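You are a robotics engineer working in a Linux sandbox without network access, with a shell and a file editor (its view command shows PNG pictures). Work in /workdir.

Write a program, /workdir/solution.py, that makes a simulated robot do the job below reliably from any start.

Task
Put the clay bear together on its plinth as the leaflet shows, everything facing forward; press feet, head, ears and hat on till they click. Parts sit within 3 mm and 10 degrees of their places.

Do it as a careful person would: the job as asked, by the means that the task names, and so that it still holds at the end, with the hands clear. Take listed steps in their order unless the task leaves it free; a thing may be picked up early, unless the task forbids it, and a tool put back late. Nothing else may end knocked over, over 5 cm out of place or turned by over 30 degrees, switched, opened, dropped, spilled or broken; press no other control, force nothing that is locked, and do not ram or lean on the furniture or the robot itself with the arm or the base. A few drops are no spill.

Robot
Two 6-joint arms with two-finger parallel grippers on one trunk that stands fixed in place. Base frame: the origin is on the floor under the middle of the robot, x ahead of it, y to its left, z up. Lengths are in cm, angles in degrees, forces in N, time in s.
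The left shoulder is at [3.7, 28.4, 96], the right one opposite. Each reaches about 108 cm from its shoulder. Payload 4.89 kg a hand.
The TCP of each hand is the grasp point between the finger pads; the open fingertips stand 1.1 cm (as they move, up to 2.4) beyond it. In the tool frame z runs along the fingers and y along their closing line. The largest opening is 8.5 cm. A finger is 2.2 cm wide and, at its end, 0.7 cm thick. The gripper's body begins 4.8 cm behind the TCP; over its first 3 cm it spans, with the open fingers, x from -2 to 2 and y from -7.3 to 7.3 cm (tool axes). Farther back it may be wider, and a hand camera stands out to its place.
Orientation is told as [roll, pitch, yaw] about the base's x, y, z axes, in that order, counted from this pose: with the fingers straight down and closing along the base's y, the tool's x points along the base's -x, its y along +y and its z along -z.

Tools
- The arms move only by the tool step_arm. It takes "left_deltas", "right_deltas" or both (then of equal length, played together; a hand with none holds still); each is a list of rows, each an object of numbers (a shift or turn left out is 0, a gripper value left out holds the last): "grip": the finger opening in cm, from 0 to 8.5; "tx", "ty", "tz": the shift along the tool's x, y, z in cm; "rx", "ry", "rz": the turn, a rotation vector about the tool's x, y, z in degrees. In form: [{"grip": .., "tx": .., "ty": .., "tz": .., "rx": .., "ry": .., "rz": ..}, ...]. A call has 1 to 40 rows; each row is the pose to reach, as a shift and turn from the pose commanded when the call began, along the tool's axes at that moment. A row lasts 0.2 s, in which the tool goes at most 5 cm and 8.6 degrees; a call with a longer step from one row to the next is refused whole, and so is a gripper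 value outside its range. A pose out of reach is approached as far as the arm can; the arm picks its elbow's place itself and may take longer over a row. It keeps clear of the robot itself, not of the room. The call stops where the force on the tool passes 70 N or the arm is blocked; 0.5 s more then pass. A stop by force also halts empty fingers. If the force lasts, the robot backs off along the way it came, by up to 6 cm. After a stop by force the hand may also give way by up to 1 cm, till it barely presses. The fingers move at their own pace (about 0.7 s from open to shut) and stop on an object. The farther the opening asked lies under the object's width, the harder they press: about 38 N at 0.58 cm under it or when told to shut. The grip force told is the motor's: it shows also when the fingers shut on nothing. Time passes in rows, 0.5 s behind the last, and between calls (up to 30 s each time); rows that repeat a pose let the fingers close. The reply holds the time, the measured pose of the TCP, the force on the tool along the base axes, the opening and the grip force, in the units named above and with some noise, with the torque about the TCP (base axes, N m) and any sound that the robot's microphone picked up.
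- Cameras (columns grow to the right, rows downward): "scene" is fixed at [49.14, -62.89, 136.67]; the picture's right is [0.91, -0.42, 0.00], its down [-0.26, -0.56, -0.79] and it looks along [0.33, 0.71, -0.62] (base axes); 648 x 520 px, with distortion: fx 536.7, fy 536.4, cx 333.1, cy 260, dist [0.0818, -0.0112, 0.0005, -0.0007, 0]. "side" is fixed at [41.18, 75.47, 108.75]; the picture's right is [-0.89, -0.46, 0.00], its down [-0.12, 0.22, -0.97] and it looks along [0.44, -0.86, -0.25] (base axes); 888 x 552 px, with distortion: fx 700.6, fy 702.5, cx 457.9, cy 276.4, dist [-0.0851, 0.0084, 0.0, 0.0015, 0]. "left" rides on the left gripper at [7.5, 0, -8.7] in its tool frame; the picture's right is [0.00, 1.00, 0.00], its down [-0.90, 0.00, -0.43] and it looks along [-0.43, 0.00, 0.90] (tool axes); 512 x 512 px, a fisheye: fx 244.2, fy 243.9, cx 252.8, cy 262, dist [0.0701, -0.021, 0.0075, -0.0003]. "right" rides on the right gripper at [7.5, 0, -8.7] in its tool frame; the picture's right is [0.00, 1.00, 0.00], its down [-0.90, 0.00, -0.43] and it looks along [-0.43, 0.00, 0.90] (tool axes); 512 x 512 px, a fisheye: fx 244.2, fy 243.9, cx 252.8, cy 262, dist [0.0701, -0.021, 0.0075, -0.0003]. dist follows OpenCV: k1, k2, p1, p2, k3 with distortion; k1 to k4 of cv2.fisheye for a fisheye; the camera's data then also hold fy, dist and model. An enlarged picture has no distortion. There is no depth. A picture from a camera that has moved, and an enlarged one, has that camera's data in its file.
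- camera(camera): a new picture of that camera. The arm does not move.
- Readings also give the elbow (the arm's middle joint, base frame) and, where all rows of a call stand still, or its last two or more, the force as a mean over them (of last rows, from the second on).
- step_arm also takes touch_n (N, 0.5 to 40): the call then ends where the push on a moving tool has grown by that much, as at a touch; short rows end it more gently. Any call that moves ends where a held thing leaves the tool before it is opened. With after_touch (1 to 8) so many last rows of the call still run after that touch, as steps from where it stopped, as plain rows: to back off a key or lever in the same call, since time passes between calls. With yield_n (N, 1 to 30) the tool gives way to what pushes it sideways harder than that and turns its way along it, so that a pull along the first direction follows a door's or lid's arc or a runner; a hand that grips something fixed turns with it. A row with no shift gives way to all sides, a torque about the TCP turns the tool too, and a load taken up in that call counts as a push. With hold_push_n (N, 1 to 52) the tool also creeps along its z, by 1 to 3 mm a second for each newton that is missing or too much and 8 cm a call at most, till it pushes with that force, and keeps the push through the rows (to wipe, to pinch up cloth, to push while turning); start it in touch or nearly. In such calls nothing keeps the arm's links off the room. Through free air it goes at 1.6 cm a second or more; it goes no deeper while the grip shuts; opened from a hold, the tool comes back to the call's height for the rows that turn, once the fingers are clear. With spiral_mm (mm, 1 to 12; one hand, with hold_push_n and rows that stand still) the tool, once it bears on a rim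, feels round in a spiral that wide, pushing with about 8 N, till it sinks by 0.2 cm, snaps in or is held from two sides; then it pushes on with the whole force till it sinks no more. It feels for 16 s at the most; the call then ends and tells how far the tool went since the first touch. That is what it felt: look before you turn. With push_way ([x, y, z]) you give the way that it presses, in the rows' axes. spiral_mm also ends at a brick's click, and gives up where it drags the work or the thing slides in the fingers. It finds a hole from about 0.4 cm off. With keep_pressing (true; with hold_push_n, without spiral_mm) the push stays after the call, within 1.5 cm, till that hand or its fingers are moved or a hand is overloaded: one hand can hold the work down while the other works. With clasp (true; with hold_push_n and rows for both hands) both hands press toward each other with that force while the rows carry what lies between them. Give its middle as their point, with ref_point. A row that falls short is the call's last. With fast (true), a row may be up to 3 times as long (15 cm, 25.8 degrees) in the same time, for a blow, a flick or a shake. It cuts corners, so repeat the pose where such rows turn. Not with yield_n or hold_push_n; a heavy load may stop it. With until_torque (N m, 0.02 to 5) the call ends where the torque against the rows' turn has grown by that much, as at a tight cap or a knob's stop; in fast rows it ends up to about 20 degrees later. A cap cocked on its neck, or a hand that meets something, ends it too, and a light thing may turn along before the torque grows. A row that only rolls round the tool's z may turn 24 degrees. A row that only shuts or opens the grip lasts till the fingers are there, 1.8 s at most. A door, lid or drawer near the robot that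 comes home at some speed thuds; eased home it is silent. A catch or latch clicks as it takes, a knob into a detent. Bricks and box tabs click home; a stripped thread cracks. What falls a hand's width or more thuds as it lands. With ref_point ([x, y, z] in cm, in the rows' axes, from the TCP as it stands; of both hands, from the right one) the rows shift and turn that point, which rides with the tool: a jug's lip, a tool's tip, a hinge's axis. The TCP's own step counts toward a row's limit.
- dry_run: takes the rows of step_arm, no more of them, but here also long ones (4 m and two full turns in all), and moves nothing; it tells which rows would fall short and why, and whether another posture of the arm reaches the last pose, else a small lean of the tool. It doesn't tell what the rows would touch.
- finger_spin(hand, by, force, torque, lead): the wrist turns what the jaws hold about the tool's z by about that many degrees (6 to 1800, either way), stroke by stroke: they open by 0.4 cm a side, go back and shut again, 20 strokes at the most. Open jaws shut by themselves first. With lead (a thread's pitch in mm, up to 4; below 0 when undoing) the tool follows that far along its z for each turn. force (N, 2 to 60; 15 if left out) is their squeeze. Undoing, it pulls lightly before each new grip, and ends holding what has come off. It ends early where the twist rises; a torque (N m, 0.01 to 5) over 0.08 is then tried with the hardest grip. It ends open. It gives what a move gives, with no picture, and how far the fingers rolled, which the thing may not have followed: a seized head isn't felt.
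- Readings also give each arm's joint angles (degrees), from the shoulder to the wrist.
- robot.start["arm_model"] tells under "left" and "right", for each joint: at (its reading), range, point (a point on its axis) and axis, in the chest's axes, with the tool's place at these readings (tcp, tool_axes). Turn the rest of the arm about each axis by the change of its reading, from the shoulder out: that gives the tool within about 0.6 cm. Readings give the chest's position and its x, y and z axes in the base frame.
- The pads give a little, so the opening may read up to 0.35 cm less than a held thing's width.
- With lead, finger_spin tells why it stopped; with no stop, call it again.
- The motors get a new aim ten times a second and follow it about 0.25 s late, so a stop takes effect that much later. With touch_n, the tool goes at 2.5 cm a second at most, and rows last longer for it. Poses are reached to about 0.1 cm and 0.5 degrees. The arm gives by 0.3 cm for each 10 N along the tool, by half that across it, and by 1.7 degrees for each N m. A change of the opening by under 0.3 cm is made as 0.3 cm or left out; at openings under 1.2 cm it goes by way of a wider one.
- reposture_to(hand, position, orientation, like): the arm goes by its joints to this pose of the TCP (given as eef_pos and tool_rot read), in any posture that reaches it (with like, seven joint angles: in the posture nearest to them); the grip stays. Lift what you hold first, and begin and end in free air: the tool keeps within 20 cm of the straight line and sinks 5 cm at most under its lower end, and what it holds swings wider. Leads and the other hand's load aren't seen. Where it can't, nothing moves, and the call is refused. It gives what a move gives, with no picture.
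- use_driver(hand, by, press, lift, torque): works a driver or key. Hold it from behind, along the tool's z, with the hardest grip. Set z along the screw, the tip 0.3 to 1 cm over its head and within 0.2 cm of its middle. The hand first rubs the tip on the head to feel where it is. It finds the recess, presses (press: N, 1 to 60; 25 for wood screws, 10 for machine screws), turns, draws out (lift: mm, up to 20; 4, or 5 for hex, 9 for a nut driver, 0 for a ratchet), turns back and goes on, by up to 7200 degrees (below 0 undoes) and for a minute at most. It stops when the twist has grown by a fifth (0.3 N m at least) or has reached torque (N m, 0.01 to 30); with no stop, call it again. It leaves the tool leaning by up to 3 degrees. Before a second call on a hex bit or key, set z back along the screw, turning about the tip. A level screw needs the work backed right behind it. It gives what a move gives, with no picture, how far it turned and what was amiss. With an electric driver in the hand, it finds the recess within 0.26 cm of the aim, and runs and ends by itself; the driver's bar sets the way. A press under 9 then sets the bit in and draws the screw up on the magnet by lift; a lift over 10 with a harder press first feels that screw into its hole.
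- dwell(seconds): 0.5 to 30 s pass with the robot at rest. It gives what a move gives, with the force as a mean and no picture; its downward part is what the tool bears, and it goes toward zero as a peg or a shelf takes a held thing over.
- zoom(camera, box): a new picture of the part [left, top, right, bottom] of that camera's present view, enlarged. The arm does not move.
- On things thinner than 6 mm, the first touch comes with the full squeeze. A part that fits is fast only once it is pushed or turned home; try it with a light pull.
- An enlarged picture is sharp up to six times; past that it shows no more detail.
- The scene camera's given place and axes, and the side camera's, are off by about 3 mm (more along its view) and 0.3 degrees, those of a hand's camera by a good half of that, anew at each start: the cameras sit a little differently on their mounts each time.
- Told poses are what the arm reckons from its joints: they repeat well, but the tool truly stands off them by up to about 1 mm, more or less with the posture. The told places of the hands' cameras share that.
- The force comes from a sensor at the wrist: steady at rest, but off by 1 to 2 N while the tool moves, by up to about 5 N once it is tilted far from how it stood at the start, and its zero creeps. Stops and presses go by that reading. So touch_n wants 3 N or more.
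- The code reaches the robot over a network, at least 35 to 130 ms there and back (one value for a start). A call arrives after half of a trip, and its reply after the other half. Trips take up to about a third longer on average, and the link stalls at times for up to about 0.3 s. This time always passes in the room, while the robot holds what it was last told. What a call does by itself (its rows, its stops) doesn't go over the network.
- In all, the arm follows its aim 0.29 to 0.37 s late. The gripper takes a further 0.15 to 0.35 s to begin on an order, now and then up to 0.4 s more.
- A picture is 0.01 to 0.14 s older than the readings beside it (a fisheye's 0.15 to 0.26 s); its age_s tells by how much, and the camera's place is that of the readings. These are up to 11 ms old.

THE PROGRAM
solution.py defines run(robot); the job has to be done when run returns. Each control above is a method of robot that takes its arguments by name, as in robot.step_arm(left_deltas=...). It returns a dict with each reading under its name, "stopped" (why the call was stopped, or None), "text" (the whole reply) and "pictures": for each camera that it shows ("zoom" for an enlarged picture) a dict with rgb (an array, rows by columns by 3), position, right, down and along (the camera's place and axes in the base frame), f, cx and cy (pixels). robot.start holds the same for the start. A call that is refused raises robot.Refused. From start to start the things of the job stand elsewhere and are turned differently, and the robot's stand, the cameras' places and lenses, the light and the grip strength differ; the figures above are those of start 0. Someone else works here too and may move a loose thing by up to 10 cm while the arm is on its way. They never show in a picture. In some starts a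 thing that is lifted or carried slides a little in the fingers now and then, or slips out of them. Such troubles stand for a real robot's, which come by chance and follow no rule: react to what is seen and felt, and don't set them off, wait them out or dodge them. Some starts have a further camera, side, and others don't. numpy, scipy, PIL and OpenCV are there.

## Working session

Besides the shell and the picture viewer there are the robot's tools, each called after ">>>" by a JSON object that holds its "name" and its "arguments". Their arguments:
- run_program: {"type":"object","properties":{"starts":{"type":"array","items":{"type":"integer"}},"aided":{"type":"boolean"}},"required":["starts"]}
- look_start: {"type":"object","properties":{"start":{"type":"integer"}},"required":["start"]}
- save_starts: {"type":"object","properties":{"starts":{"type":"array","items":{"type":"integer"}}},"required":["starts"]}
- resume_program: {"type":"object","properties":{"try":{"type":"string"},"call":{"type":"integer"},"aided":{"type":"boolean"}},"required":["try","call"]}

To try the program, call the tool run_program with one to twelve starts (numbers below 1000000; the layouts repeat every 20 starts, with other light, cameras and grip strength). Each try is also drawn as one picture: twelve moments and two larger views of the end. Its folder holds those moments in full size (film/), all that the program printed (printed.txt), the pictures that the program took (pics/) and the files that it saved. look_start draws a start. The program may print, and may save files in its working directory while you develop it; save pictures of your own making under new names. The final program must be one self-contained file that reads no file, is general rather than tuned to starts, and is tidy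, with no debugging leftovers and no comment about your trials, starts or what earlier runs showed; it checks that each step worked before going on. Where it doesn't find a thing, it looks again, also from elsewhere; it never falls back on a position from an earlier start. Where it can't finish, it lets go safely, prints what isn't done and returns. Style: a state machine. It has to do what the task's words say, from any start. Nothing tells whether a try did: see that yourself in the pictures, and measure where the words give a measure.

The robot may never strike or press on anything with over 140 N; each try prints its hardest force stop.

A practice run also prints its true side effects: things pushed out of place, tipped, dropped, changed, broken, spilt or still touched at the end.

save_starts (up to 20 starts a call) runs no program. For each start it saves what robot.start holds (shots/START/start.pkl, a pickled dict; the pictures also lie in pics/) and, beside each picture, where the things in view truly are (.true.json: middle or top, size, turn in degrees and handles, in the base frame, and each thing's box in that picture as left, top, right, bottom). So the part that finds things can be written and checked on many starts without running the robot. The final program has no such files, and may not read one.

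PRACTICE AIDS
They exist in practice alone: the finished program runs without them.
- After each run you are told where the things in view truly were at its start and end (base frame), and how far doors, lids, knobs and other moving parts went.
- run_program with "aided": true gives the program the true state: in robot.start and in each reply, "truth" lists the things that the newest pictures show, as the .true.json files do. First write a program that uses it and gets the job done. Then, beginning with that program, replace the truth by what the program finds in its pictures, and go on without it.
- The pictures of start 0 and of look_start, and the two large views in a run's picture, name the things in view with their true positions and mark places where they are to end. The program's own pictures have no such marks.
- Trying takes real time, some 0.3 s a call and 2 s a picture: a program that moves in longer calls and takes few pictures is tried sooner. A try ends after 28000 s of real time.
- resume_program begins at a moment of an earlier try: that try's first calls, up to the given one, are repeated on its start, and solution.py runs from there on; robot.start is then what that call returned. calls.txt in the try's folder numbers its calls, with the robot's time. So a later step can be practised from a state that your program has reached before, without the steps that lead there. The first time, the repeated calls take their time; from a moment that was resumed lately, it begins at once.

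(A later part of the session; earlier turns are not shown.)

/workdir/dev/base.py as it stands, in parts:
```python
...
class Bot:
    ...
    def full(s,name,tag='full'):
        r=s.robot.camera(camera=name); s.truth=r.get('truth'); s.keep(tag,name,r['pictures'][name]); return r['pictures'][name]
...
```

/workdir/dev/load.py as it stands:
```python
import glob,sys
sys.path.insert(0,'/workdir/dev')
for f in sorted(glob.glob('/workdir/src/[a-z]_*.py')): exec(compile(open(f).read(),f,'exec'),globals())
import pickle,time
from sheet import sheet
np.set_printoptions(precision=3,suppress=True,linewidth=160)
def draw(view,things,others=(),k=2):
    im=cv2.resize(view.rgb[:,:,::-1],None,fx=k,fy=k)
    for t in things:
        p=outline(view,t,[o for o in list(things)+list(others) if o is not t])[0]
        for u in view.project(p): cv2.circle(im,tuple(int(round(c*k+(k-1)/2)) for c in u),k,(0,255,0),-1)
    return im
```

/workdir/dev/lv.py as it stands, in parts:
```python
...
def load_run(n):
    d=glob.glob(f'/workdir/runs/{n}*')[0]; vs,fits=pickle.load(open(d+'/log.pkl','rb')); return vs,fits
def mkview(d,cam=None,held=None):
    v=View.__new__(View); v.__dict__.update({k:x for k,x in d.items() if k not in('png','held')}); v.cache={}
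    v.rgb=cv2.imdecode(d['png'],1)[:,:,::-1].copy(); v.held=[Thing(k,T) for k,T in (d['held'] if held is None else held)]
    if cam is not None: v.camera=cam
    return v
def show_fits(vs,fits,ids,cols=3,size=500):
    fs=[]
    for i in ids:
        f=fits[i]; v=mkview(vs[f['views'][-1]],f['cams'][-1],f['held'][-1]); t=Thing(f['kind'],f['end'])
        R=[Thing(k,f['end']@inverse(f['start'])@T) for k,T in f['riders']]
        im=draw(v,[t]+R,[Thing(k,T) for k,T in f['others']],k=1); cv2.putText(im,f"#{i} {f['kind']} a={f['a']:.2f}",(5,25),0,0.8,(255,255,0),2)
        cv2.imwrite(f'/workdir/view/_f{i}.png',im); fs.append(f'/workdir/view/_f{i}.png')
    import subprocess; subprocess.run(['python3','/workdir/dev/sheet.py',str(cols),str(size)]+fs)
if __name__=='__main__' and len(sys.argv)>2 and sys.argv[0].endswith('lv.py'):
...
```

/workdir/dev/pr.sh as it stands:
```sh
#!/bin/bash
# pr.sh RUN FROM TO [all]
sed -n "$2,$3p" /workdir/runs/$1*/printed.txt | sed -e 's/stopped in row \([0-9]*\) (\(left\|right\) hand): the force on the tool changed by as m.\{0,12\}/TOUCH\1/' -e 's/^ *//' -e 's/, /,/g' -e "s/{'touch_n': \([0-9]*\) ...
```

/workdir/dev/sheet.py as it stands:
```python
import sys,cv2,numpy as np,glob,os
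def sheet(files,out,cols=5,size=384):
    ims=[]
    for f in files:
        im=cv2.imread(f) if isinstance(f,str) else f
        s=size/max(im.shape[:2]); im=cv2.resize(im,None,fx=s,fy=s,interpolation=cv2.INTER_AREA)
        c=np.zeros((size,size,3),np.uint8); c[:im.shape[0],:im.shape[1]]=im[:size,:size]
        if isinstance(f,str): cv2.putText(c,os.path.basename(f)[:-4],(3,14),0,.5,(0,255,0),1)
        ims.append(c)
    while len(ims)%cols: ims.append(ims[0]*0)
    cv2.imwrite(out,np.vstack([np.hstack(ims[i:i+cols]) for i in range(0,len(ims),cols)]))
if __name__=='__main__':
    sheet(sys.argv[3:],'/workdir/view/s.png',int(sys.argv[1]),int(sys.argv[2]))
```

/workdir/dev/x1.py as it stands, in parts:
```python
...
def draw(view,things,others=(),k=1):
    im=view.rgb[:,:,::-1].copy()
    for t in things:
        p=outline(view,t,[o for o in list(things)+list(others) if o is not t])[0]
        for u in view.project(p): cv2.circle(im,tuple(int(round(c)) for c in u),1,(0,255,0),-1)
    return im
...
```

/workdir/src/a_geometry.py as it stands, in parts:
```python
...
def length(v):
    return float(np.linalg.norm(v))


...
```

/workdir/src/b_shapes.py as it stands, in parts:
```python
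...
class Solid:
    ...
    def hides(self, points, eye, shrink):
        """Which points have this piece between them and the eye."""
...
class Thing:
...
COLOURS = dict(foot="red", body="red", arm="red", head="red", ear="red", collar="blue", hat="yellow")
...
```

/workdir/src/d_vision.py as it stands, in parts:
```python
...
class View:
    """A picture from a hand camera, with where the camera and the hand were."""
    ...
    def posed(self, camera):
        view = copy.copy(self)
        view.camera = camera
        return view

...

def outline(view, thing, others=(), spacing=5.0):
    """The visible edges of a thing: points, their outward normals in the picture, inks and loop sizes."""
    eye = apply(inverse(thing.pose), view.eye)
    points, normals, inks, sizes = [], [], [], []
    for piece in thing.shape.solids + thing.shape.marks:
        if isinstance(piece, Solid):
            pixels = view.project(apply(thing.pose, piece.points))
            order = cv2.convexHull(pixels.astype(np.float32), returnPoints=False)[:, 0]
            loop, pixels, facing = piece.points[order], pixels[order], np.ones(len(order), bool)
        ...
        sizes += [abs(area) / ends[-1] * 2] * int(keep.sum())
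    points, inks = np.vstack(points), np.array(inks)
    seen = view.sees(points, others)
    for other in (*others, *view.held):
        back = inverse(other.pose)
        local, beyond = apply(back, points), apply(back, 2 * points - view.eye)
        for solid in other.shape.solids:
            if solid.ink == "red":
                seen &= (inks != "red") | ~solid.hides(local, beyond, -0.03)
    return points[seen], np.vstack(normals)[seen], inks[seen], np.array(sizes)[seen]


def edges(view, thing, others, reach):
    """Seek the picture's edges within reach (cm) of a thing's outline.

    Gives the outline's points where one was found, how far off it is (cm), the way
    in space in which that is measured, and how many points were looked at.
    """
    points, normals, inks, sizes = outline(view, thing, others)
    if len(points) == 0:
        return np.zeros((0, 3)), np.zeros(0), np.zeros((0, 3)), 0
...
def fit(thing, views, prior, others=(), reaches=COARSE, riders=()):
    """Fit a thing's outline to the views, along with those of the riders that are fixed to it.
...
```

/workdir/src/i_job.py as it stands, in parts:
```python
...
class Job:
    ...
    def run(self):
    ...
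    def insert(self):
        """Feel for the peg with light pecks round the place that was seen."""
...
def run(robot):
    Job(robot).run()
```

```bash
cd /workdir; dev/pr.sh 010_start3 323 365; echo ......; dev/pr.sh 010_start3 1170 1203; echo ....; dev/pr.sh 010_start3 1321 1362
```

```text
PLAN left ear right from [67.9,-10.6,74.1] cost 2.8 w 1.97 lean 7/82 tip [0,.38,1.86]
#197 approach ear v[79] a=.73 d=[-.01,.01,0] r=[0,0,-.5] yaw 72.5 ERR [-.03,.04,-.14] y-107t90
r 15 T4 p=[66.75,-10.2,76.03] F=[-.8,-.5,1.5] w=3.0 sq=.1  
#198 grasp ear v[80] a=.60 d=[-.05,.03,0] r=[0,0,.2] yaw 72.7 ERR [-.08,.07,-.14] y-107t90
#199 feel_hold ear v[81] a=.56 d=[.02,.01,.01] r=[.2,.2,0] yaw -89.6 ERR [.05,.05,.03] y90t0
#200 fit_figure plinth v[81] a=.18 d=[.12,.02,0] r=[0,0,.8] yaw -89.0 ERR [.1,.08,-.16] y-90t0
#201 find_figure plinth v[82,83] a=.17 d=[-1.21,.43,-.05] r=[.2,0,0] yaw -.0 ERR [-.01,-.57,-.21] y-90t0
#203 fit_figure plinth v[84] a=.34 d=[.06,.67,0] r=[0,0,.1] yaw -89.7 ERR [.05,.12,-.16] y-90t0
#204 fit_figure plinth v[84] a=.14 d=[.07,.58,0] r=[0,0,-6.2] yaw -6.2 ERR [.07,.03,-.16] y-90t0
#205 fit_figure plinth v[84] a=.10 d=[.08,.43,0] r=[0,0,-9.5] yaw 2.5 ERR [.07,-.12,-.16] y-90t0
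#206 fit_figure plinth v[84] a=.36 d=[.07,.6,0] r=[0,0,7.8] yaw -90.2 ERR [.06,.05,-.16] y-90t0
#207 fit_figure plinth v[84] a=.34 d=[.06,.67,0] r=[0,0,-3.6] yaw -89.6 ERR [.05,.12,-.16] y-90t0
#208 fit_figure plinth v[84] a=.09 d=[.15,.49,0] r=[0,0,3.4] yaw -36.6 ERR [.14,-.06,-.16] y-90t0
#209 fit_figure plinth v[84] a=.08 d=[.09,.48,0] r=[0,0,-1.7] yaw -13.7 ERR [.08,-.07,-.16] y-90t0
#210 feel_hold ear v[85] a=.62 d=[0,.02,0] r=[.1,.1,0] yaw -89.8 ERR [.1,.04,.02] y90t0
#211 fit_figure plinth v[85] a=.19 d=[.02,-.03,0] r=[0,0,.4] yaw -89.3 ERR [.07,.08,-.16] y-90t0
#212 find_figure plinth v[86,87] a=.17 d=[-1.05,.36,-.08] r=[.1,0,0] yaw -.0 ERR [.15,-.64,-.25] y-90t0
#215 fit_figure plinth v[88,89] a=.34 d=[-.08,.7,.01] r=[0,0,0] yaw -89.7 ERR [.06,.07,-.16] y-90t0
#216 fit_figure plinth v[88,89] a=.05 d=[.04,.31,0] r=[0,0,-1.6] yaw -1.6 ERR [.18,-.32,-.16] y-90t0
#217 fit_figure plinth v[88,89] a=.04 d=[0,.26,0] r=[0,0,7.1] yaw 19.1 ERR [.14,-.37,-.17] y-90t0
#218 fit_figure plinth v[88,89] a=.10 d=[.13,.51,0] r=[0,0,-5.6] yaw 60.4 ERR [.27,-.12,-.17] y-90t0
#219 fit_figure plinth v[88,89] a=.06 d=[-.07,.37,0] r=[0,0,8.1] yaw 50.1 ERR [.08,-.26,-.16] y-90t0
#220 fit_figure plinth v[88,89] a=.05 d=[.05,.27,0] r=[0,0,-2.6] yaw 21.4 ERR [.2,-.36,-.16] y-90t0
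#221 fit_figure plinth v[88,89] a=.06 d=[-.13,.27,0] r=[0,0,-2.9] yaw 51.1 ERR [.01,-.36,-.16] y-90t0
#222 feel_hold ear v[90] a=.56 d=[0,-.02,0] r=[.1,.1,-.1] yaw -89.3 ERR [.04,.06,.05] y91t0
#223 fit_figure plinth v[90] a=.13 d=[.06,.02,0] r=[0,0,.7] yaw -89.0 ERR [.12,.09,-.16] y-90t0
#224 find_figure plinth v[91,92] a=.19 d=[-.86,.41,-.03] r=[.2,0,0] yaw -.0 ERR [.34,-.59,-.2] y-90t0
#227 fit_figure plinth v[93,94] a=.30 d=[-.25,.66,.01] r=[0,0,.1] yaw -89.5 ERR [.09,.08,-.16] y-90t0
#228 fit_figure plinth v[93,94] a=.06 d=[-.17,.21,0] r=[0,0,5.8] yaw 19.8 ERR [.17,-.36,-.16] y-90t0
#229 fit_figure plinth v[93,94] a=.06 d=[.12,-.02,0] r=[0,0,2.9] yaw -9.1 ERR [.46,-.6,-.16] y-90t0
......
PLAN restage ear left from [56.6,12.0,74.1] cost 3.6 w 1.97 lean 53/14 tip [0,-.37,.16]
#1462 approach ear v[342] a=.48 d=[-.02,-.02,0] r=[0,0,-2.3] yaw -91.3 ERR [-.09,.03,-.14] y90t90
l 15 T4 p=[57.73,12.05,75.93] F=[-.4,-.5,-1.3] w=3.0 sq=.1  
#1463 grasp ear v[343] a=.56 d=[.03,.06,0] r=[0,0,1.6] yaw -89.7 ERR [-.06,-.02,-.14] y89t90
#1464 feel_hold ear v[344] a=.60 d=[0,.02,0] r=[.1,-.2,.1] yaw -89.7 ERR [-.06,.1,-.19] y89t90
l 14 T3 p=[69.19,33.32,76.3] F=[-.4,1.1,2.7] w=1.96 sq=38.3  
l 14 T8 p=[69.96,32.16,82.08] F=[-.7,.8,-.4] w=3.0 sq=.0  
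PLAN left ear left from [68.7,34.0,74.4] cost 0.6 w 1.34 lean 8/7 tip [-.09,0,.29]
#1465 approach ear v[345] a=.55 d=[.14,-.31,0] r=[0,0,-1.7] yaw 28.2 ERR [-.03,-.04,-.12] y-151t0
l 15 T4 p=[69.13,33.74,76.13] F=[.3,1.1,-.1] w=2.28 sq=.1  
#1466 grasp ear v[346] a=.51 d=[-.02,-.07,0] r=[0,0,5.1] yaw 33.3 ERR [-.05,-.11,-.12] y-151t0
#1467 feel_hold ear v[347] a=.00 d=[0,0,0] r=[0,0,0] yaw -89.6 ERR [-.03,.15,-.1] y86t0
searched 28: best #1494 feel_hold ear v[347] a=.00 d=[0,0,0] r=[0,0,0] yaw -89.2 ERR [-.05,-.23,.49] y86t0 net [0,0,0]
align: the ear is not to be made out in the fingers
....
PLAN left ear right from [68.7,-18.2,74.4] cost 1.1 w 1.34 lean 15/15 tip [.46,0,.45]
#1597 approach ear v[393] a=.69 d=[.02,-.12,0] r=[0,0,-.1] yaw -90.3 ERR [.03,-.07,-.12] y89t0
r 15 T4 p=[68.71,-18.13,76.16] F=[1.1,0,2.3] w=2.36 sq=.1  
#1598 grasp ear v[394] a=.64 d=[.03,0,0] r=[0,0,.7] yaw -89.7 ERR [-.04,-.07,-.12] y89t0
#1599 feel_hold ear v[395] a=.70 d=[.01,-.02,.01] r=[0,.1,-.1] yaw -89.0 ERR [-.01,-.12,-.12] y90t1
#1600 fit_figure plinth v[395] a=.46 d=[0,-.01,0] r=[0,0,0] yaw -89.7 ERR [-.01,.03,-.16] y-90t0
#1601 track head v[395] a=.75 d=[.02,-.02,.01] r=[0,0,0] yaw -89.6 ERR [-.01,0,-.05] y-90t0
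#1602 feel_hold ear v[396] a=.67 d=[-.01,0,0] r=[0,0,0] yaw -89.6 ERR [-.04,-.14,-.09] y89t1
#1603 fit_figure plinth v[395,396] a=.56 d=[.01,-.02,0] r=[0,0,0] yaw -89.7 ERR [0,.01,-.16] y-90t0
#1604 track head v[395,396] a=.74 d=[.01,-.01,.01] r=[.1,0,0] yaw -89.5 ERR [0,-.03,-.04] y-90t0
r 12 T7 p=[72.27,-.99,89.73] F=[.7,.1,2.8] w=1.32 sq=37.8 TOUCH8
depth 0.06 to_go 0.63 beside 0.06 turned 0.2
r 12 T7 p=[72.19,-.85,89.73] F=[.8,.4,3.5] w=1.32 sq=37.9 TOUCH7
depth 0.06 to_go 0.63 beside 0.13 turned 0.6
r 12 T7 p=[72.29,-1.17,89.19] F=[1.0,.6,3.7] w=1.32 sq=38.1 TOUCH12
depth 0.60 to_go 0.09 beside 0.18 turned 0.2
depth 0.60 to_go 0.09 beside 0.18 turned 0.2
r 16 T18 p=[72.32,-1.16,89.03] F=[.4,1.3,4.9] w=1.32 sq=38.0 TOUCH11rd': 'snap'}
r 15 T8 p=[72.32,.42,94.72] F=[.8,0,2.1] w=1.8 sq=.0  
#1605 fit_figure plinth v[397] a=.53 d=[.01,.05,0] r=[0,0,0] yaw -89.7 ERR [0,.06,-.16] y-90t0
#1606 track head v[397] a=.60 d=[0,-.01,.01] r=[0,.1,.7] yaw -88.8 ERR [.01,.02,-.03] y-89t1
#1607 measure ear v[397] a=.58 d=[.03,-.01,.06] r=[.3,1.1,.8] yaw -88.8 ERR [-.04,.11,-.04] y90t1
#1608 measure ear v[397] a=.00 d=[0,0,0] r=[0,0,0] yaw -88.8 ERR [-.04,.11,-.09] y90t1
judge left ear [.06,.02,1.05]
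the left ear is on
```

```bash
cd /workdir; python3 dev/lv.py 010_start3 199 200 1466 1467 1599 1607
```

```text
(no output)
```

View /workdir/view/s.png

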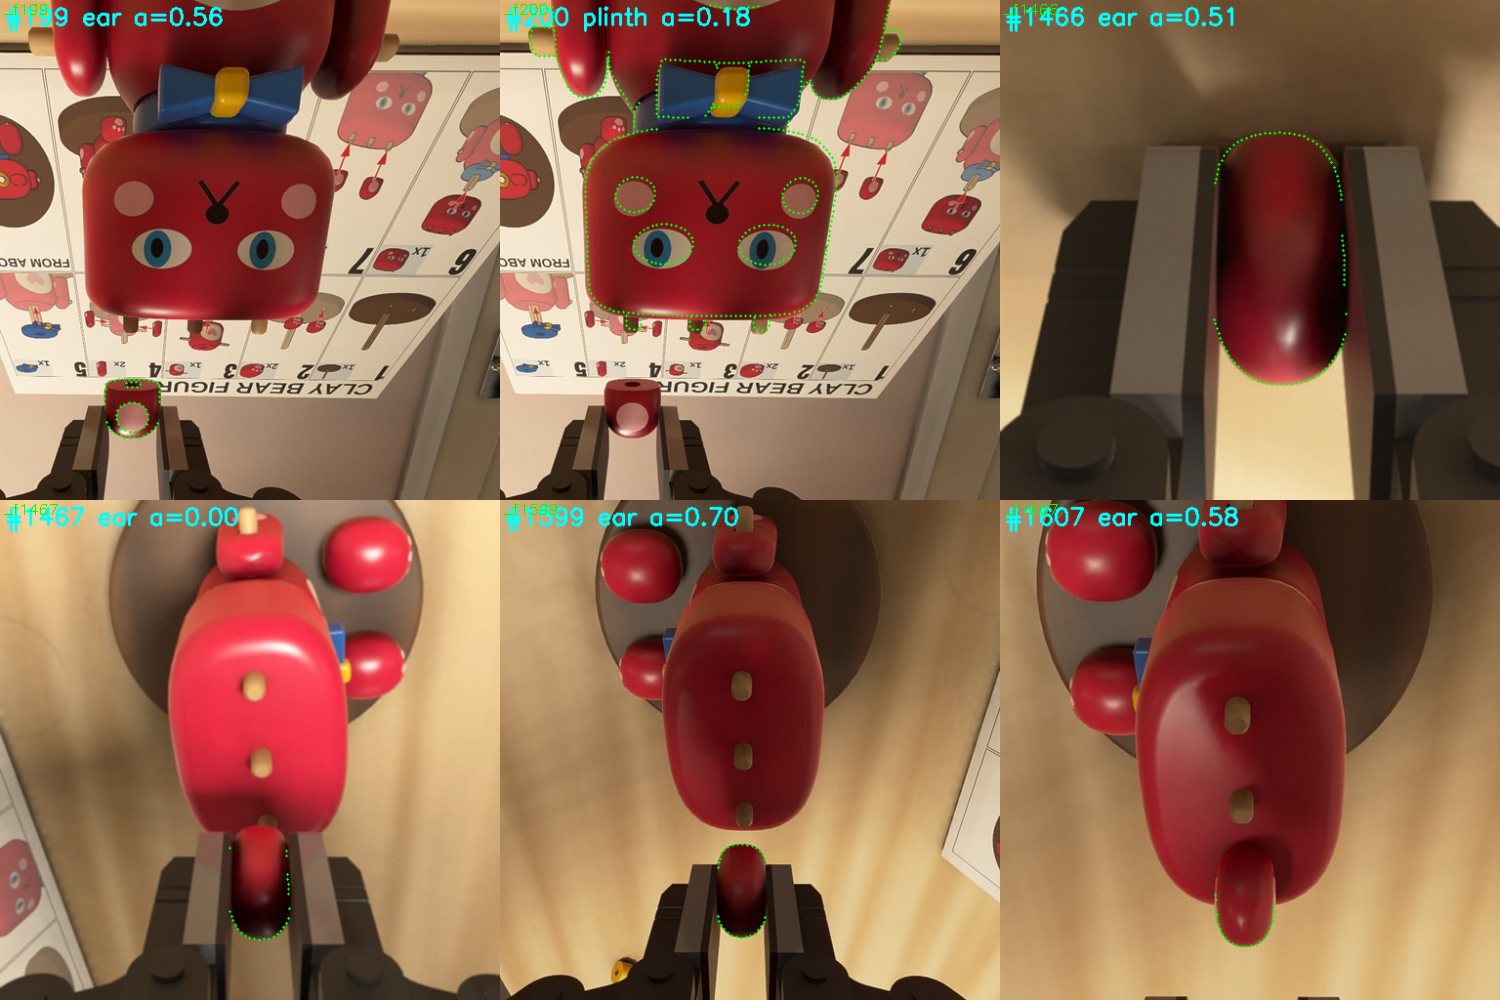

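```bash
cd /workdir; ls runs/010_start2; cat > dev/x3.py <<'E'
exec(open('/workdir/dev/lv.py').read().split("if __name__")[0])
for r in ('010_start1','010_start2','010_start3'):
    vs,fits=load_run(r)
    T=[d['truth'] for d in vs if d['truth']]
    seen={}
    for t in T[-12:]:
        for x in t: seen[x['name']]=x
    print(r,[(k,v['centre'],v['yaw']) for k,v in seen.items() if k.split()[-1] in('ear','head','hat')], [v['size'] for k,v in seen.items() if 'ear' in k.split()][:1])
E
python3 dev/x3.py; grep -n "PLAN\|is on\|^[a-z_]*: \|mm short" runs/010_start1/printed.txt | sed -n 14,60p | cut -c1-130
```

```text
calls.txt
film
film.png
log.pkl
pics
printed.txt
solution.py
010_start1 [('bear head', [67.4, -4.0, 84.4], -91.0), ('bear ear', [67.4, -2.0, 87.4], 90.0), ('party hat', [51.4, -9.3, 74.2], 150.0)] [[2.0, 1.3, 2.0]]
010_start2 [('bear head', [82.3, 1.0, 84.4], -90.0), ('bear ear', [82.4, -1.1, 87.4], 90.0), ('party hat', [82.4, 1.0, 88.2], -101.0)] [[2.0, 1.3, 2.0]]
010_start3 [('bear head', [72.2, 1.0, 84.4], -88.0), ('bear ear', [72.3, -1.1, 87.4], 91.0), ('party hat', [72.2, 1.0, 88.2], -109.0)] [[2.0, 1.3, 2.0]]
320:the collar is on
322:  PLAN head right from [73.9, -29.1, 76.0] cost 0.1 w 4.6 lean 0/0 tip [0.0, 0.0, 1.4]
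359:the head is on
361:  PLAN left ear right from [65.1, -20.1, 74.1] cost 2.8 w 1.97 lean 7/83 tip [0.0, 0.38, 1.86]
438:  PLAN left ear right from [67.0, -23.7, 74.1] cost 2.8 w 1.97 lean 7/83 tip [0.0, 0.38, 1.86]
494:  PLAN right ear right from [67.1, -23.6, 74.1] cost 3.0 w 1.97 lean 7/82 tip [0.0, 0.38, 1.86]
571:  PLAN right ear right from [57.1, 14.3, 74.1] cost 3.1 w 1.97 lean 7/83 tip [0.0, 0.38, 1.86]
592:align: the plinth is not in sight
621:  PLAN right ear right from [57.1, 14.3, 74.1] cost 3.1 w 1.97 lean 7/82 tip [0.0, 0.38, 1.86]
679:align: the plinth is not in sight
701:  PLAN left ear left from [57.0, 14.4, 74.1] cost 4.1 w 1.97 lean 7/82 tip [0.0, 0.37, 1.86]
745:  PLAN right ear right from [67.1, -23.6, 74.1] cost 4.2 w 1.97 lean 7/82 tip [0.0, 0.38, 1.86]
777:  PLAN right ear right from [57.2, 14.4, 74.1] cost 3.4 w 1.97 lean 8/83 tip [0.0, 0.38, 1.86]
808:  PLAN right ear right from [57.1, 14.3, 74.1] cost 3.0 w 1.97 lean 8/82 tip [0.0, 0.38, 1.86]
830:align: the plinth is not in sight
857:  PLAN right ear right from [57.1, 14.5, 74.1] cost 3.9 w 1.97 lean 7/82 tip [0.0, 0.39, 1.86]
887:  PLAN right ear left from [57.1, 14.3, 74.1] cost 3.2 w 1.97 lean 7/82 tip [0.0, 0.38, 1.86]
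945:  PLAN left ear left from [57.1, 14.4, 74.1] cost 3.5 w 1.97 lean 8/82 tip [0.0, 0.38, 1.86]
989:  PLAN restage ear right from [67.1, -23.7, 74.1] cost 3.4 w 1.97 lean 0/0 tip [0.0, 0.52, 1.0]
998:grasp: the fingers did not shut on the ear
1022:  PLAN right ear right from [67.4, -18.3, 74.1] cost 4.5 w 1.97 lean 8/83 tip [0.0, 0.37, 1.86]
1040:  PLAN restage ear left from [67.9, 7.3, 74.1] cost 3.4 w 1.97 lean 0/0 tip [0.0, 0.52, 0.6]
1057:  PLAN right ear right from [67.1, -23.7, 74.1] cost 3.9 w 1.97 lean 7/83 tip [0.0, 0.38, 1.86]
1080:align: the plinth is not in sight
1103:  PLAN right ear left from [67.1, 14.3, 74.1] cost 3.4 w 1.97 lean 8/82 tip [0.0, 0.38, 1.86]
1148:  PLAN left ear left from [55.1, 10.3, 74.1] cost 4.5 w 1.97 lean 8/82 tip [0.0, 0.36, 1.86]
1228:  PLAN restage ear right from [57.1, -21.6, 74.1] cost 3.9 w 1.97 lean 45/21 tip [0.0, -0.26, 0.27]
1246:  PLAN left ear right from [67.1, -23.6, 74.4] cost 1.1 w 1.34 lean 15/15 tip [-0.36, 0.0, 0.43]
1264:align: the ear is not to be made out in the fingers
1290:  PLAN right ear right from [67.2, -23.9, 74.4] cost 1.1 w 1.34 lean 0/0 tip [0.0, 0.0, 0.16]
1307:align: the ear is not to be made out in the fingers
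1338:  PLAN left ear left from [55.3, 10.4, 74.4] cost 0.5 w 1.34 lean 0/0 tip [-0.0, 0.0, 0.16]
1355:align: the ear is not to be made out in the fingers
1379:  PLAN left ear left from [67.1, -23.7, 74.4] cost 1.0 w 1.34 lean 8/8 tip [0.09, 0.0, 0.31]
1398:align: the ear is not to be made out in the fingers
1421:  PLAN left ear right from [67.1, -23.8, 74.4] cost 1.3 w 1.34 lean 15/15 tip [0.36, 0.0, 0.44]
1440:align: the ear is not to be made out in the fingers
1463:  PLAN left ear right from [67.1, -23.6, 74.4] cost 0.5 w 1.34 lean 8/7 tip [-0.09, 0.0, 0.32]
1481:align: the ear is not to be made out in the fingers
1507:  PLAN right ear right from [67.2, -23.9, 74.4] cost 1.1 w 1.34 lean 23/22 tip [-0.72, 0.0, 0.58]
1565:the right ear is on
1567:  PLAN left ear left from [69.1, 14.5, 74.1] cost 3.0 w 1.97 lean 8/82 tip [0.0, 0.37, 1.86]
1650:  PLAN left ear left from [67.1, 14.4, 74.1] cost 2.9 w 1.97 lean 8/82 tip [0.0, 0.38, 1.86]
1701:the left ear is 0.2 mm short and 9 degrees off
1703:  PLAN left ear right from [67.4, -6.1, 87.4] cost -9.5 w 1.34 lean 1/1 tip [0.0, 0.0, 0.08]
1727:the left ear is -1.6 mm short and 7 degrees off
1729:  PLAN left ear right from [67.4, -6.3, 87.2] cost -9.5 w 1.34 lean 2/1 tip [0.0, 0.0, 0.3]
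```

```bash
cd /workdir; dev/pr.sh 010_start1 989 999; echo ...; dev/pr.sh 010_start1 1690 1765
```

```text
PLAN restage ear right from [67.1,-23.7,74.1] cost 3.4 w 1.97 lean 0/0 tip [0,.52,1.0]
#1112 approach ear v[247] a=.52 d=[.07,-.05,0] r=[0,0,.6] yaw -59.5 ERR [.03,-.03,-.14] y119t90
r 15 T4 p=[67.1,-23.69,76.0] F=[-.9,0,.2] w=2.97 sq=.0  
grasp: the fingers did not shut on the ear
...
l 16 T18 p=[65.89,-6.11,89.03] F=[-1.8,-3.1,3.0] w=1.91 sq=37.3 TOUCH11
l 19 T26 p=[65.8,-6.12,88.83] F=[-2.1,-.9,2.3] w=1.91 sq=37.4 TOUCH14ard': 'snap'}
l 15 T8 p=[60.05,-5.95,90.37] F=[-2.2,-2.2,-1.1] w=2.39 sq=.1  
#2190 fit_figure plinth v[421] a=.42 d=[-.09,0,.01] r=[0,0,.3] yaw -89.6 ERR [.01,.08,-.15] y-90t0
#2191 track head v[421] a=.66 d=[0,-.01,0] r=[-.1,0,.1] yaw -90.8 ERR [.03,.05,.04] y-91t0
#2192 measure ear v[421] a=.80 d=[0,0,.02] r=[-.2,-.1,8.8] yaw -82.0 ERR [.12,-.03,.01] y98t0
#2193 measure ear v[421] a=.82 d=[0,0,.02] r=[-.8,-.3,8.7] yaw -82.1 ERR [.14,-.03,.01] y98t0
judge left ear [.02,.02,8.71]
the left ear is 0.2 mm short and 9 degrees off
PLAN left ear right from [67.4,-6.1,87.4] cost -9.5 w 1.34 lean 1/1 tip [0,0,.08]
#2194 approach ear v[422] a=.80 d=[-.16,-.04,0] r=[0,0,.5] yaw -81.7 ERR [-.02,-.07,.02] y98t0
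r 15 T4 p=[67.33,-6.06,88.96] F=[0,.1,.5] w=1.79 sq=.0  
#2195 grasp ear v[423] a=.59 d=[.04,.02,0] r=[0,0,-7.8] yaw -89.4 ERR [.02,-.06,.02] y98t0
depth 0.67 to_go 0.02 beside 0.12 turned 1.6
r 15 T18 p=[67.37,-6.19,88.9] F=[-.9,1.0,1.7] w=1.31 sq=37.4 TOUCH10
r 19 T26 p=[67.38,-6.19,88.88] F=[-.3,-.9,3.7] w=1.31 sq=37.9 TOUCH13
r 22 T34 p=[67.4,-6.21,88.84] F=[.2,-.5,2.7] w=1.31 sq=38.2 TOUCH17
r 14 T8 p=[67.31,-6.15,94.71] F=[-.7,.1,-1.2] w=1.79 sq=.1  
#2196 fit_figure plinth v[424] a=.50 d=[-.05,-.06,0] r=[0,0,-.4] yaw -90.0 ERR [-.04,-.08,-.16] y-90t0
#2197 track head v[424] a=.77 d=[-.03,.01,-.01] r=[0,0,1.0] yaw -90.2 ERR [-.05,.01,.02] y-90t1
#2198 measure ear v[424] a=.73 d=[.05,.03,-.07] r=[-.9,-.2,6.5] yaw -83.2 ERR [-.02,-.13,-.18] y99t1
#2199 measure ear v[424] a=.60 d=[.02,-.01,.05] r=[.6,1.2,1.6] yaw -88.6 ERR [0,.01,.03] y99t1
judge left ear [-.16,.18,7.34]
the left ear is -1.6 mm short and 7 degrees off
PLAN left ear right from [67.4,-6.3,87.2] cost -9.5 w 1.34 lean 2/1 tip [0,0,.3]
#2200 approach ear v[425] a=.75 d=[.01,.04,0] r=[0,0,-2.0] yaw -85.2 ERR [-.01,-.08,-.18] y99t1
r 15 T4 p=[67.38,-6.29,88.95] F=[-.9,.7,.2] w=1.79 sq=.1  
#2201 grasp ear v[426] a=.59 d=[0,-.05,0] r=[0,0,-2.6] yaw -87.8 ERR [-.01,-.13,-.18] y99t1
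depth 0.85 to_go -.16 beside 0.19 turned 3.2
r 14 T18 p=[67.37,-6.3,88.94] F=[-1.4,1.4,1.7] w=1.31 sq=37.9 TOUCH10
r 17 T26 p=[67.39,-6.33,88.92] F=[-1.9,.9,3.7] w=1.31 sq=37.8 TOUCH13
r 21 T34 p=[67.39,-6.36,88.86] F=[-2.6,-.1,3.1] w=1.31 sq=38.3 TOUCH16
r 14 T8 p=[67.23,-6.04,94.78] F=[-.5,.3,-.9] w=1.84 sq=.0  
#2202 fit_figure plinth v[427] a=.60 d=[-.02,-.01,0] r=[0,0,-.1] yaw -90.1 ERR [-.06,-.08,-.16] y-90t0
#2203 track head v[427] a=.85 d=[0,.01,0] r=[0,0,-.2] yaw -90.5 ERR [-.07,-.09,.02] y-91t1
#2204 measure ear v[427] a=.76 d=[-.02,.01,-.07] r=[-1.0,-1.0,.1] yaw -87.7 ERR [-.03,-.19,-.35] y99t1
#2205 measure ear v[427] a=.74 d=[.02,-.01,.04] r=[.6,.8,1.5] yaw -89.0 ERR [-.05,.02,.02] y99t1
judge left ear [-.32,.28,4.72]
the left ear is -3.2 mm short and 5 degrees off
PLAN left ear right from [67.4,-6.4,87.1] cost -9.1 w 1.34 lean 4/7 tip [-.07,0,.45]
#2206 approach ear v[428] a=.00 d=[0,0,0] r=[0,0,0] yaw -87.7 ERR [-.03,-.19,-.35] y99t1
#2207 approach ear v[428] a=.00 d=[0,0,0] r=[0,0,0] yaw -87.7 ERR [-.03,-.19,-.35] y99t1
approach: the ear is no longer as it lay
r 11 T8 p=[67.09,-7.24,98.99] F=[-.7,.5,-1.2] w=2.83 sq=.1  
```

```bash
cd /workdir; cat dev/load.py | head -30; cat dev/build.sh; cat dev/ed.py; cat > dev/r1.py <<'E'
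# replay logged fits with variants of the vision code
exec(open('/workdir/dev/lv.py').read().split("if __name__")[0])
import collections
def cases(runs,whos,every=1):
    for r in runs:
        vs,fits=load_run(r); seen=set(); n=collections.Counter()
        for i,f in enumerate(fits):
            key=(f['who'],f['kind'],tuple(f['views']))
            if f['who'] not in whos or key in seen or min(f['views'])<0: continue
            seen.add(key); n[key[:2]]+=1
            if n[key[:2]]>every: continue
            V=[mkview(vs[k],c,h) for k,c,h in zip(f['views'],f['cams'],f['held'])]
            yield r,i,f,V,vs[f['views'][-1]]['truth']
def err(f,truth):
    T=[t for t in truth or [] if t['name'].split()[-1]==f.kind]
    if not T: return np.full(3,np.nan)
    t=min(T,key=lambda t:length(f.centre-t['centre'])); e=f.centre-t['centre']
    return e if length(e)<1 else np.full(3,np.nan)
if __name__=='__main__':
    base=View.layer
    def variant(k):
        def layer(self,name):
            if name=='red':
                base(self,'light'); r,g,b=np.moveaxis(self.cache['colour'],2,0)
                if ('red',k) not in self.cache: self.cache['red',k]=np.ascontiguousarray(r-k*g)
                return self.cache['red',k]
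            return base(self,name)
        View.layer=layer
    R=collections.defaultdict(list); KS=(1,1.15,1.3,1.6)
    for r,i,f,V,truth in cases(['010_start1','010_start2','010_start3'],('approach','grasp','feel_hold','track'),14):
        if COLOURS.get(f['kind'])!='red': continue
        row=[]
        for k in KS:
            variant(k); t,a=fit(Thing(f['kind'],f['start']),V,f['prior'],[Thing(*o) for o in f['others']],f['reaches']); row.append([a,*err(t,truth)[:2]])
        R[f['who'],f['kind']].append(row)
    for key,rows in sorted(R.items()):
        a=np.array(rows); print(key,len(a),'agree',a[:,:,0].mean(0).round(2),'min',a[:,:,0].min(0).round(2),'rms',np.sqrt(np.nanmean(a[:,:,1]**2+a[:,:,2]**2,0)).round(3))
E
time python3 dev/r1.py
```

```text
import glob,sys
sys.path.insert(0,'/workdir/dev')
for f in sorted(glob.glob('/workdir/src/[a-z]_*.py')): exec(compile(open(f).read(),f,'exec'),globals())
import pickle,time
from sheet import sheet
np.set_printoptions(precision=3,suppress=True,linewidth=160)
def draw(view,things,others=(),k=2):
    im=cv2.resize(view.rgb[:,:,::-1],None,fx=k,fy=k)
    for t in things:
        p=outline(view,t,[o for o in list(things)+list(others) if o is not t])[0]
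        for u in view.project(p): cv2.circle(im,tuple(int(round(c*k+(k-1)/2)) for c in u),k,(0,255,0),-1)
    return im
#!/bin/bash
# build.sh [final]
cd /workdir
cat src/[a-z]_*.py > solution.py
[ "$1" = final ] || cat dev/log.py >> solution.py
[ -n "$1" ] && [ "$1" != final ] && cat "$1" >> solution.py
python3 -c "import ast;ast.parse(open('solution.py').read())" && wc -l solution.py
class F:
    def __init__(s,name):
        import glob
        s.p=name if '/' in name else glob.glob(f'/workdir/src/{name}_*.py')[0]; s.s=open(s.p).read()
    def rep(s,a,b):
        assert s.s.count(a)==1,(a,s.s.count(a)); s.s=s.s.replace(a,b); s.save(); return s
    def between(s,a,b,new):
        assert s.s.count(a)==1,(a,s.s.count(a)); i=s.s.index(a); j=s.s.index(b,i) if b else len(s.s); s.s=s.s[:i]+new+s.s[j:]; s.save(); return s
    def save(s): open(s.p,'w').write(s.s)
('approach', 'arm') 6 agree [0.66 0.67 0.69 0.66] min [0.59 0.6  0.64 0.62] rms [0.074 0.075 0.075 0.075]
('approach', 'body') 3 agree [0.55 0.53 0.53 0.5 ] min [0.53 0.52 0.47 0.47] rms [0.071 0.073 0.073 0.075]
('approach', 'ear') 31 agree [0.6  0.6  0.61 0.62] min [0.42 0.48 0.48 0.48] rms [0.067 0.067 0.067 0.067]
('approach', 'foot') 8 agree [0.67 0.63 0.64 0.65] min [0.55 0.51 0.52 0.51] rms [0.085 0.085 0.084 0.087]
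('approach', 'head') 3 agree [0.49 0.53 0.62 0.65] min [0.33 0.3  0.4  0.5 ] rms [0.05  0.052 0.052 0.052]
('feel_hold', 'arm') 12 agree [0.5  0.45 0.46 0.48] min [0.28 0.   0.   0.12] rms [0.122 0.116 0.116 0.124]
('feel_hold', 'body') 6 agree [0.49 0.5  0.52 0.46] min [0.38 0.42 0.42 0.43] rms [0.08  0.079 0.083 0.084]
('feel_hold', 'ear') 34 agree [0.5  0.54 0.56 0.58] min [0.23 0.31 0.35 0.33] rms [0.128 0.129 0.128 0.128]
('feel_hold', 'foot') 15 agree [0.41 0.44 0.48 0.49] min [0. 0. 0. 0.] rms [0.092 0.094 0.093 0.095]
('feel_hold', 'head') 6 agree [0.54 0.6  0.55 0.56] min [0.44 0.52 0.48 0.51] rms [0.071 0.073 0.076 0.077]
('grasp', 'arm') 6 agree [0.49 0.53 0.53 0.54] min [0.33 0.43 0.44 0.43] rms [0.104 0.107 0.111 0.113]
('grasp', 'body') 3 agree [0.44 0.44 0.49 0.47] min [0.39 0.39 0.45 0.45] rms [0.065 0.07  0.072 0.076]
('grasp', 'ear') 31 agree [0.52 0.53 0.56 0.58] min [0.32 0.32 0.32 0.37] rms [0.086 0.085 0.084 0.082]
('grasp', 'foot') 7 agree [0.58 0.62 0.62 0.62] min [0.29 0.45 0.42 0.34] rms [0.054 0.055 0.056 0.063]
('grasp', 'head') 3 agree [0.48 0.5  0.52 0.57] min [0.35 0.45 0.45 0.52] rms [0.057 0.06  0.061 0.065]
('track', 'body') 25 agree [0.38 0.37 0.36 0.33] min [0. 0. 0. 0.] rms [0.101 0.1   0.1   0.101]
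('track', 'head') 34 agree [0.63 0.64 0.63 0.61] min [0.23 0.3  0.36 0.31] rms [0.069 0.07  0.071 0.072]
real	0m13.150s
user	0m13.191s
sys	0m0.104s
```

```bash
cd /workdir; python3 - <<'E'
import sys; sys.path.insert(0,'/workdir/dev'); from ed import F
F('d').rep('"red": lambda: r - g,','"red": lambda: r - 1.3 * g,')
E
cat > dev/x3.py <<'E'
exec(open('/workdir/dev/r1.py').read().split("if __name__=='__main__':\n    base")[0])
fs=[]
for r,i,f,V,truth in cases(['010_start1','010_start2','010_start3'],('feel_hold','track'),99):
    O=[Thing(*o) for o in f['others']]
    t,a=fit(Thing(f['kind'],f['start']),V,f['prior'],O,f['reaches'])
    if a<0.33:
        n=[len(outline(v,t,O)[0]) for v in V]; full=[len(outline(v.posed(v.camera),t,[])[0]) for v in V]
        print(r,i,f['who'],f['kind'],round(a,2),n,full,err(t,truth).round(2))
        im=draw(V[-1],[t],O,k=1); cv2.putText(im,f"{r[-1]}#{i} {f['kind']} {a:.2f}",(5,45),0,0.8,(255,255,0),2); fs.append(f'/workdir/view/_g{len(fs)}.png'); cv2.imwrite(fs[-1],im)
import subprocess; subprocess.run(['python3','/workdir/dev/sheet.py','4','400']+fs[::max(1,len(fs)//12)][:12])
E
python3 dev/x3.py
```

```text
010_start1 52 feel_hold foot 0.25 [91] [91] [ 0.01  0.05 -0.07]
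010_start1 164 track body 0.0 [18] [18] [ 0.    0.11 -0.1 ]
010_start1 166 track body 0.0 [9] [9] [-0.02  0.1  -0.1 ]
010_start1 176 feel_hold arm 0.0 [76] [99] [ 0.13 -0.05  0.48]
010_start1 182 track body 0.0 [11] [11] [ 0.04  0.04 -0.06]
010_start1 579 feel_hold ear 0.31 [64] [64] [0.27 0.07 0.07]
010_start1 617 feel_hold ear 0.28 [64] [64] [0.19 0.03 0.08]
010_start1 699 feel_hold ear 0.32 [63] [63] [0.2  0.12 0.09]
010_start1 820 feel_hold ear 0.27 [60] [60] [0.2  0.05 0.08]
010_start1 1046 feel_hold ear 0.31 [64] [64] [0.2  0.05 0.1 ]
010_start1 1492 feel_hold ear 0.0 [4] [61] [ 0.11  0.16 -0.15]
010_start1 1537 feel_hold ear 0.0 [0] [46] [-0.1  -0.16 -0.07]
010_start1 1582 feel_hold ear 0.0 [4] [61] [ 0.14  0.06 -0.14]
010_start1 1628 feel_hold ear 0.0 [4] [49] [ 0.03  0.15 -0.26]
010_start1 1670 feel_hold ear 0.0 [37] [37] [-0.02 -0.03 -0.37]
010_start1 1676 feel_hold ear 0.0 [1] [46] [ 0.03 -0.08  0.06]
010_start1 1721 feel_hold ear 0.0 [4] [57] [-0.03  0.13 -0.1 ]
010_start1 1862 feel_hold ear 0.0 [26] [40] [ 0.11  0.01 -0.09]
010_start1 2012 feel_hold ear 0.33 [63] [63] [0.05 0.08 0.01]
010_start1 2091 feel_hold ear 0.3 [67] [67] [ 0.2  -0.02  0.07]
010_start2 53 feel_hold foot 0.0 [19] [19] [ 0.02  0.11 -0.09]
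010_start2 145 track body 0.0 [8] [8] [ 0.   -0.04 -0.03]
010_start2 186 track body 0.0 [13] [13] [0.04 0.2  0.01]
010_start2 193 feel_hold collar 0.24 [142] [142] [ 0.08 -0.   -0.05]
010_start3 133 track body 0.0 [10] [10] [ 0.01 -0.   -0.12]
010_start3 135 track body 0.15 [87] [186] [ 0.04  0.12 -0.11]
010_start3 147 track body 0.0 [10] [10] [-0.07  0.2  -0.09]
010_start3 154 feel_hold collar 0.17 [136] [136] [ 0.05 -0.03 -0.15]
010_start3 544 feel_hold ear 0.31 [64] [64] [ 0.09  0.1  -0.02]
010_start3 582 feel_hold ear 0.29 [62] [62] [ 0.12  0.1  -0.  ]
010_start3 620 feel_hold ear 0.26 [240] [240] [0.14 0.05 0.  ]
010_start3 1103 feel_hold ear 0.31 [64] [64] [0.1  0.06 0.07]
010_start3 1467 feel_hold ear 0.0 [27] [43] [-0.03  0.15 -0.1 ]
010_start3 1512 feel_hold ear 0.0 [1] [49] [ 0.03 -0.03 -0.12]
010_start3 1557 feel_hold ear 0.0 [2] [50] [ 0.    0.13 -0.12]
010_start3 1602 feel_hold ear 0.0 [16] [31] [-0.04 -0.14 -0.09]
```

View /workdir/view/s.png

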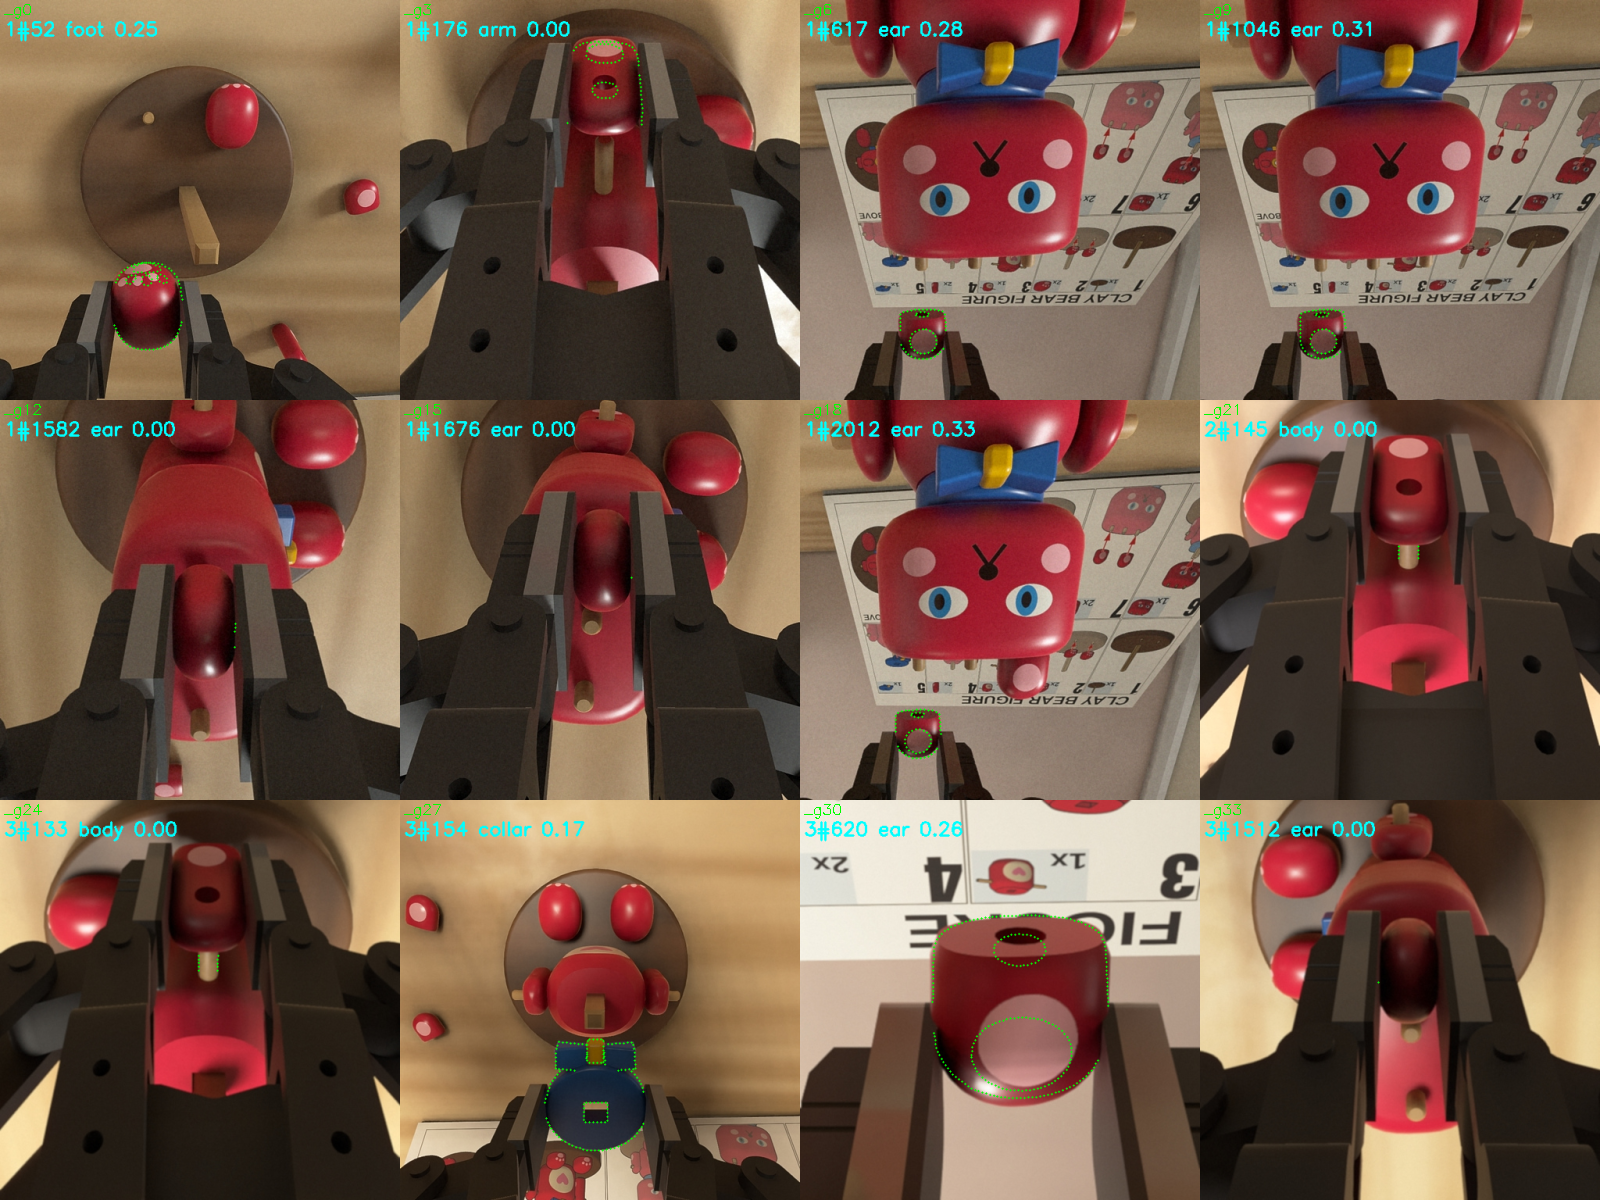

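```bash
cd /workdir; cat > dev/x3.py <<'E'
exec(open('/workdir/dev/r1.py').read().split("if __name__=='__main__':\n    base")[0])
src=open('/workdir/src/d_vision.py').read()
old=src[src.index('def outline('):src.index('def edges(')]
new=old.replace('''seen &= (inks != "red") | ~solid.hides(local, beyond, -0.03)''','''inks[(inks == "red") & solid.hides(local, beyond, -0.03)] = "any"''')
R=collections.defaultdict(list)
for r,i,f,V,truth in cases(['010_start1','010_start2','010_start3'],('feel_hold','track','measure'),99):
    if COLOURS.get(f['kind'])!='red': continue
    O=[Thing(*o) for o in f['others']]; row=[]; n=[]
    for code in (old,new):
        exec(code,globals()); t0=Thing(f['kind'],f['start']); n.append(sum(len(outline(v,t0,O)[0]) for v in V))
        t,a=fit(t0,V,f['prior'],O,f['reaches']); row.append([a,*err(t,truth)[:2],length(t.centre-t0.centre)])
    if n[1]>1.25*n[0]: R[f['who'],f['kind']].append(row)
for key,rows in sorted(R.items()):
    a=np.array(rows); print(key,len(a),'agree',a[:,:,0].mean(0).round(2),'min',a[:,:,0].min(0).round(2),'rms',np.sqrt(np.nanmean(a[:,:,1]**2+a[:,:,2]**2,0)).round(3),'moved',a[:,:,3].mean(0),a[:,:,3].max(0))
E
python3 dev/x3.py; sed -n 995,998p runs/010_start1/printed.txt | cut -c1-200
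```

```text
('feel_hold', 'arm') 5 agree [0.38 0.4 ] min [0.   0.09] rms [0.111 0.127] moved [0.009 0.021] [0.013 0.058]
('feel_hold', 'ear') 13 agree [0.09 0.64] min [0.   0.45] rms [0.139 0.134] moved [0.002 0.02 ] [0.018 0.039]
('feel_hold', 'head') 2 agree [0.59 0.52] min [0.55 0.5 ] rms [0.055 0.043] moved [0.025 0.014] [0.036 0.021]
('track', 'head') 19 agree [0.66 0.6 ] min [0.44 0.44] rms [0.072 0.066] moved [0.016 0.017] [0.035 0.041]
[grasp] real 1259s
    r 15 rows {'touch_n': 4} t=975.6 p=[67.1, -23.69, 76.0] F=[-0.9, 0.0, 0.2] w=2.97 sq=0.0  
    r 1 rows  t=977.1 p=[67.09, -23.69, 76.01] F=[-1.0, 0.0, 0.9] w=0.0 sq=30.6  
grasp: the fingers did not shut on the ear
```

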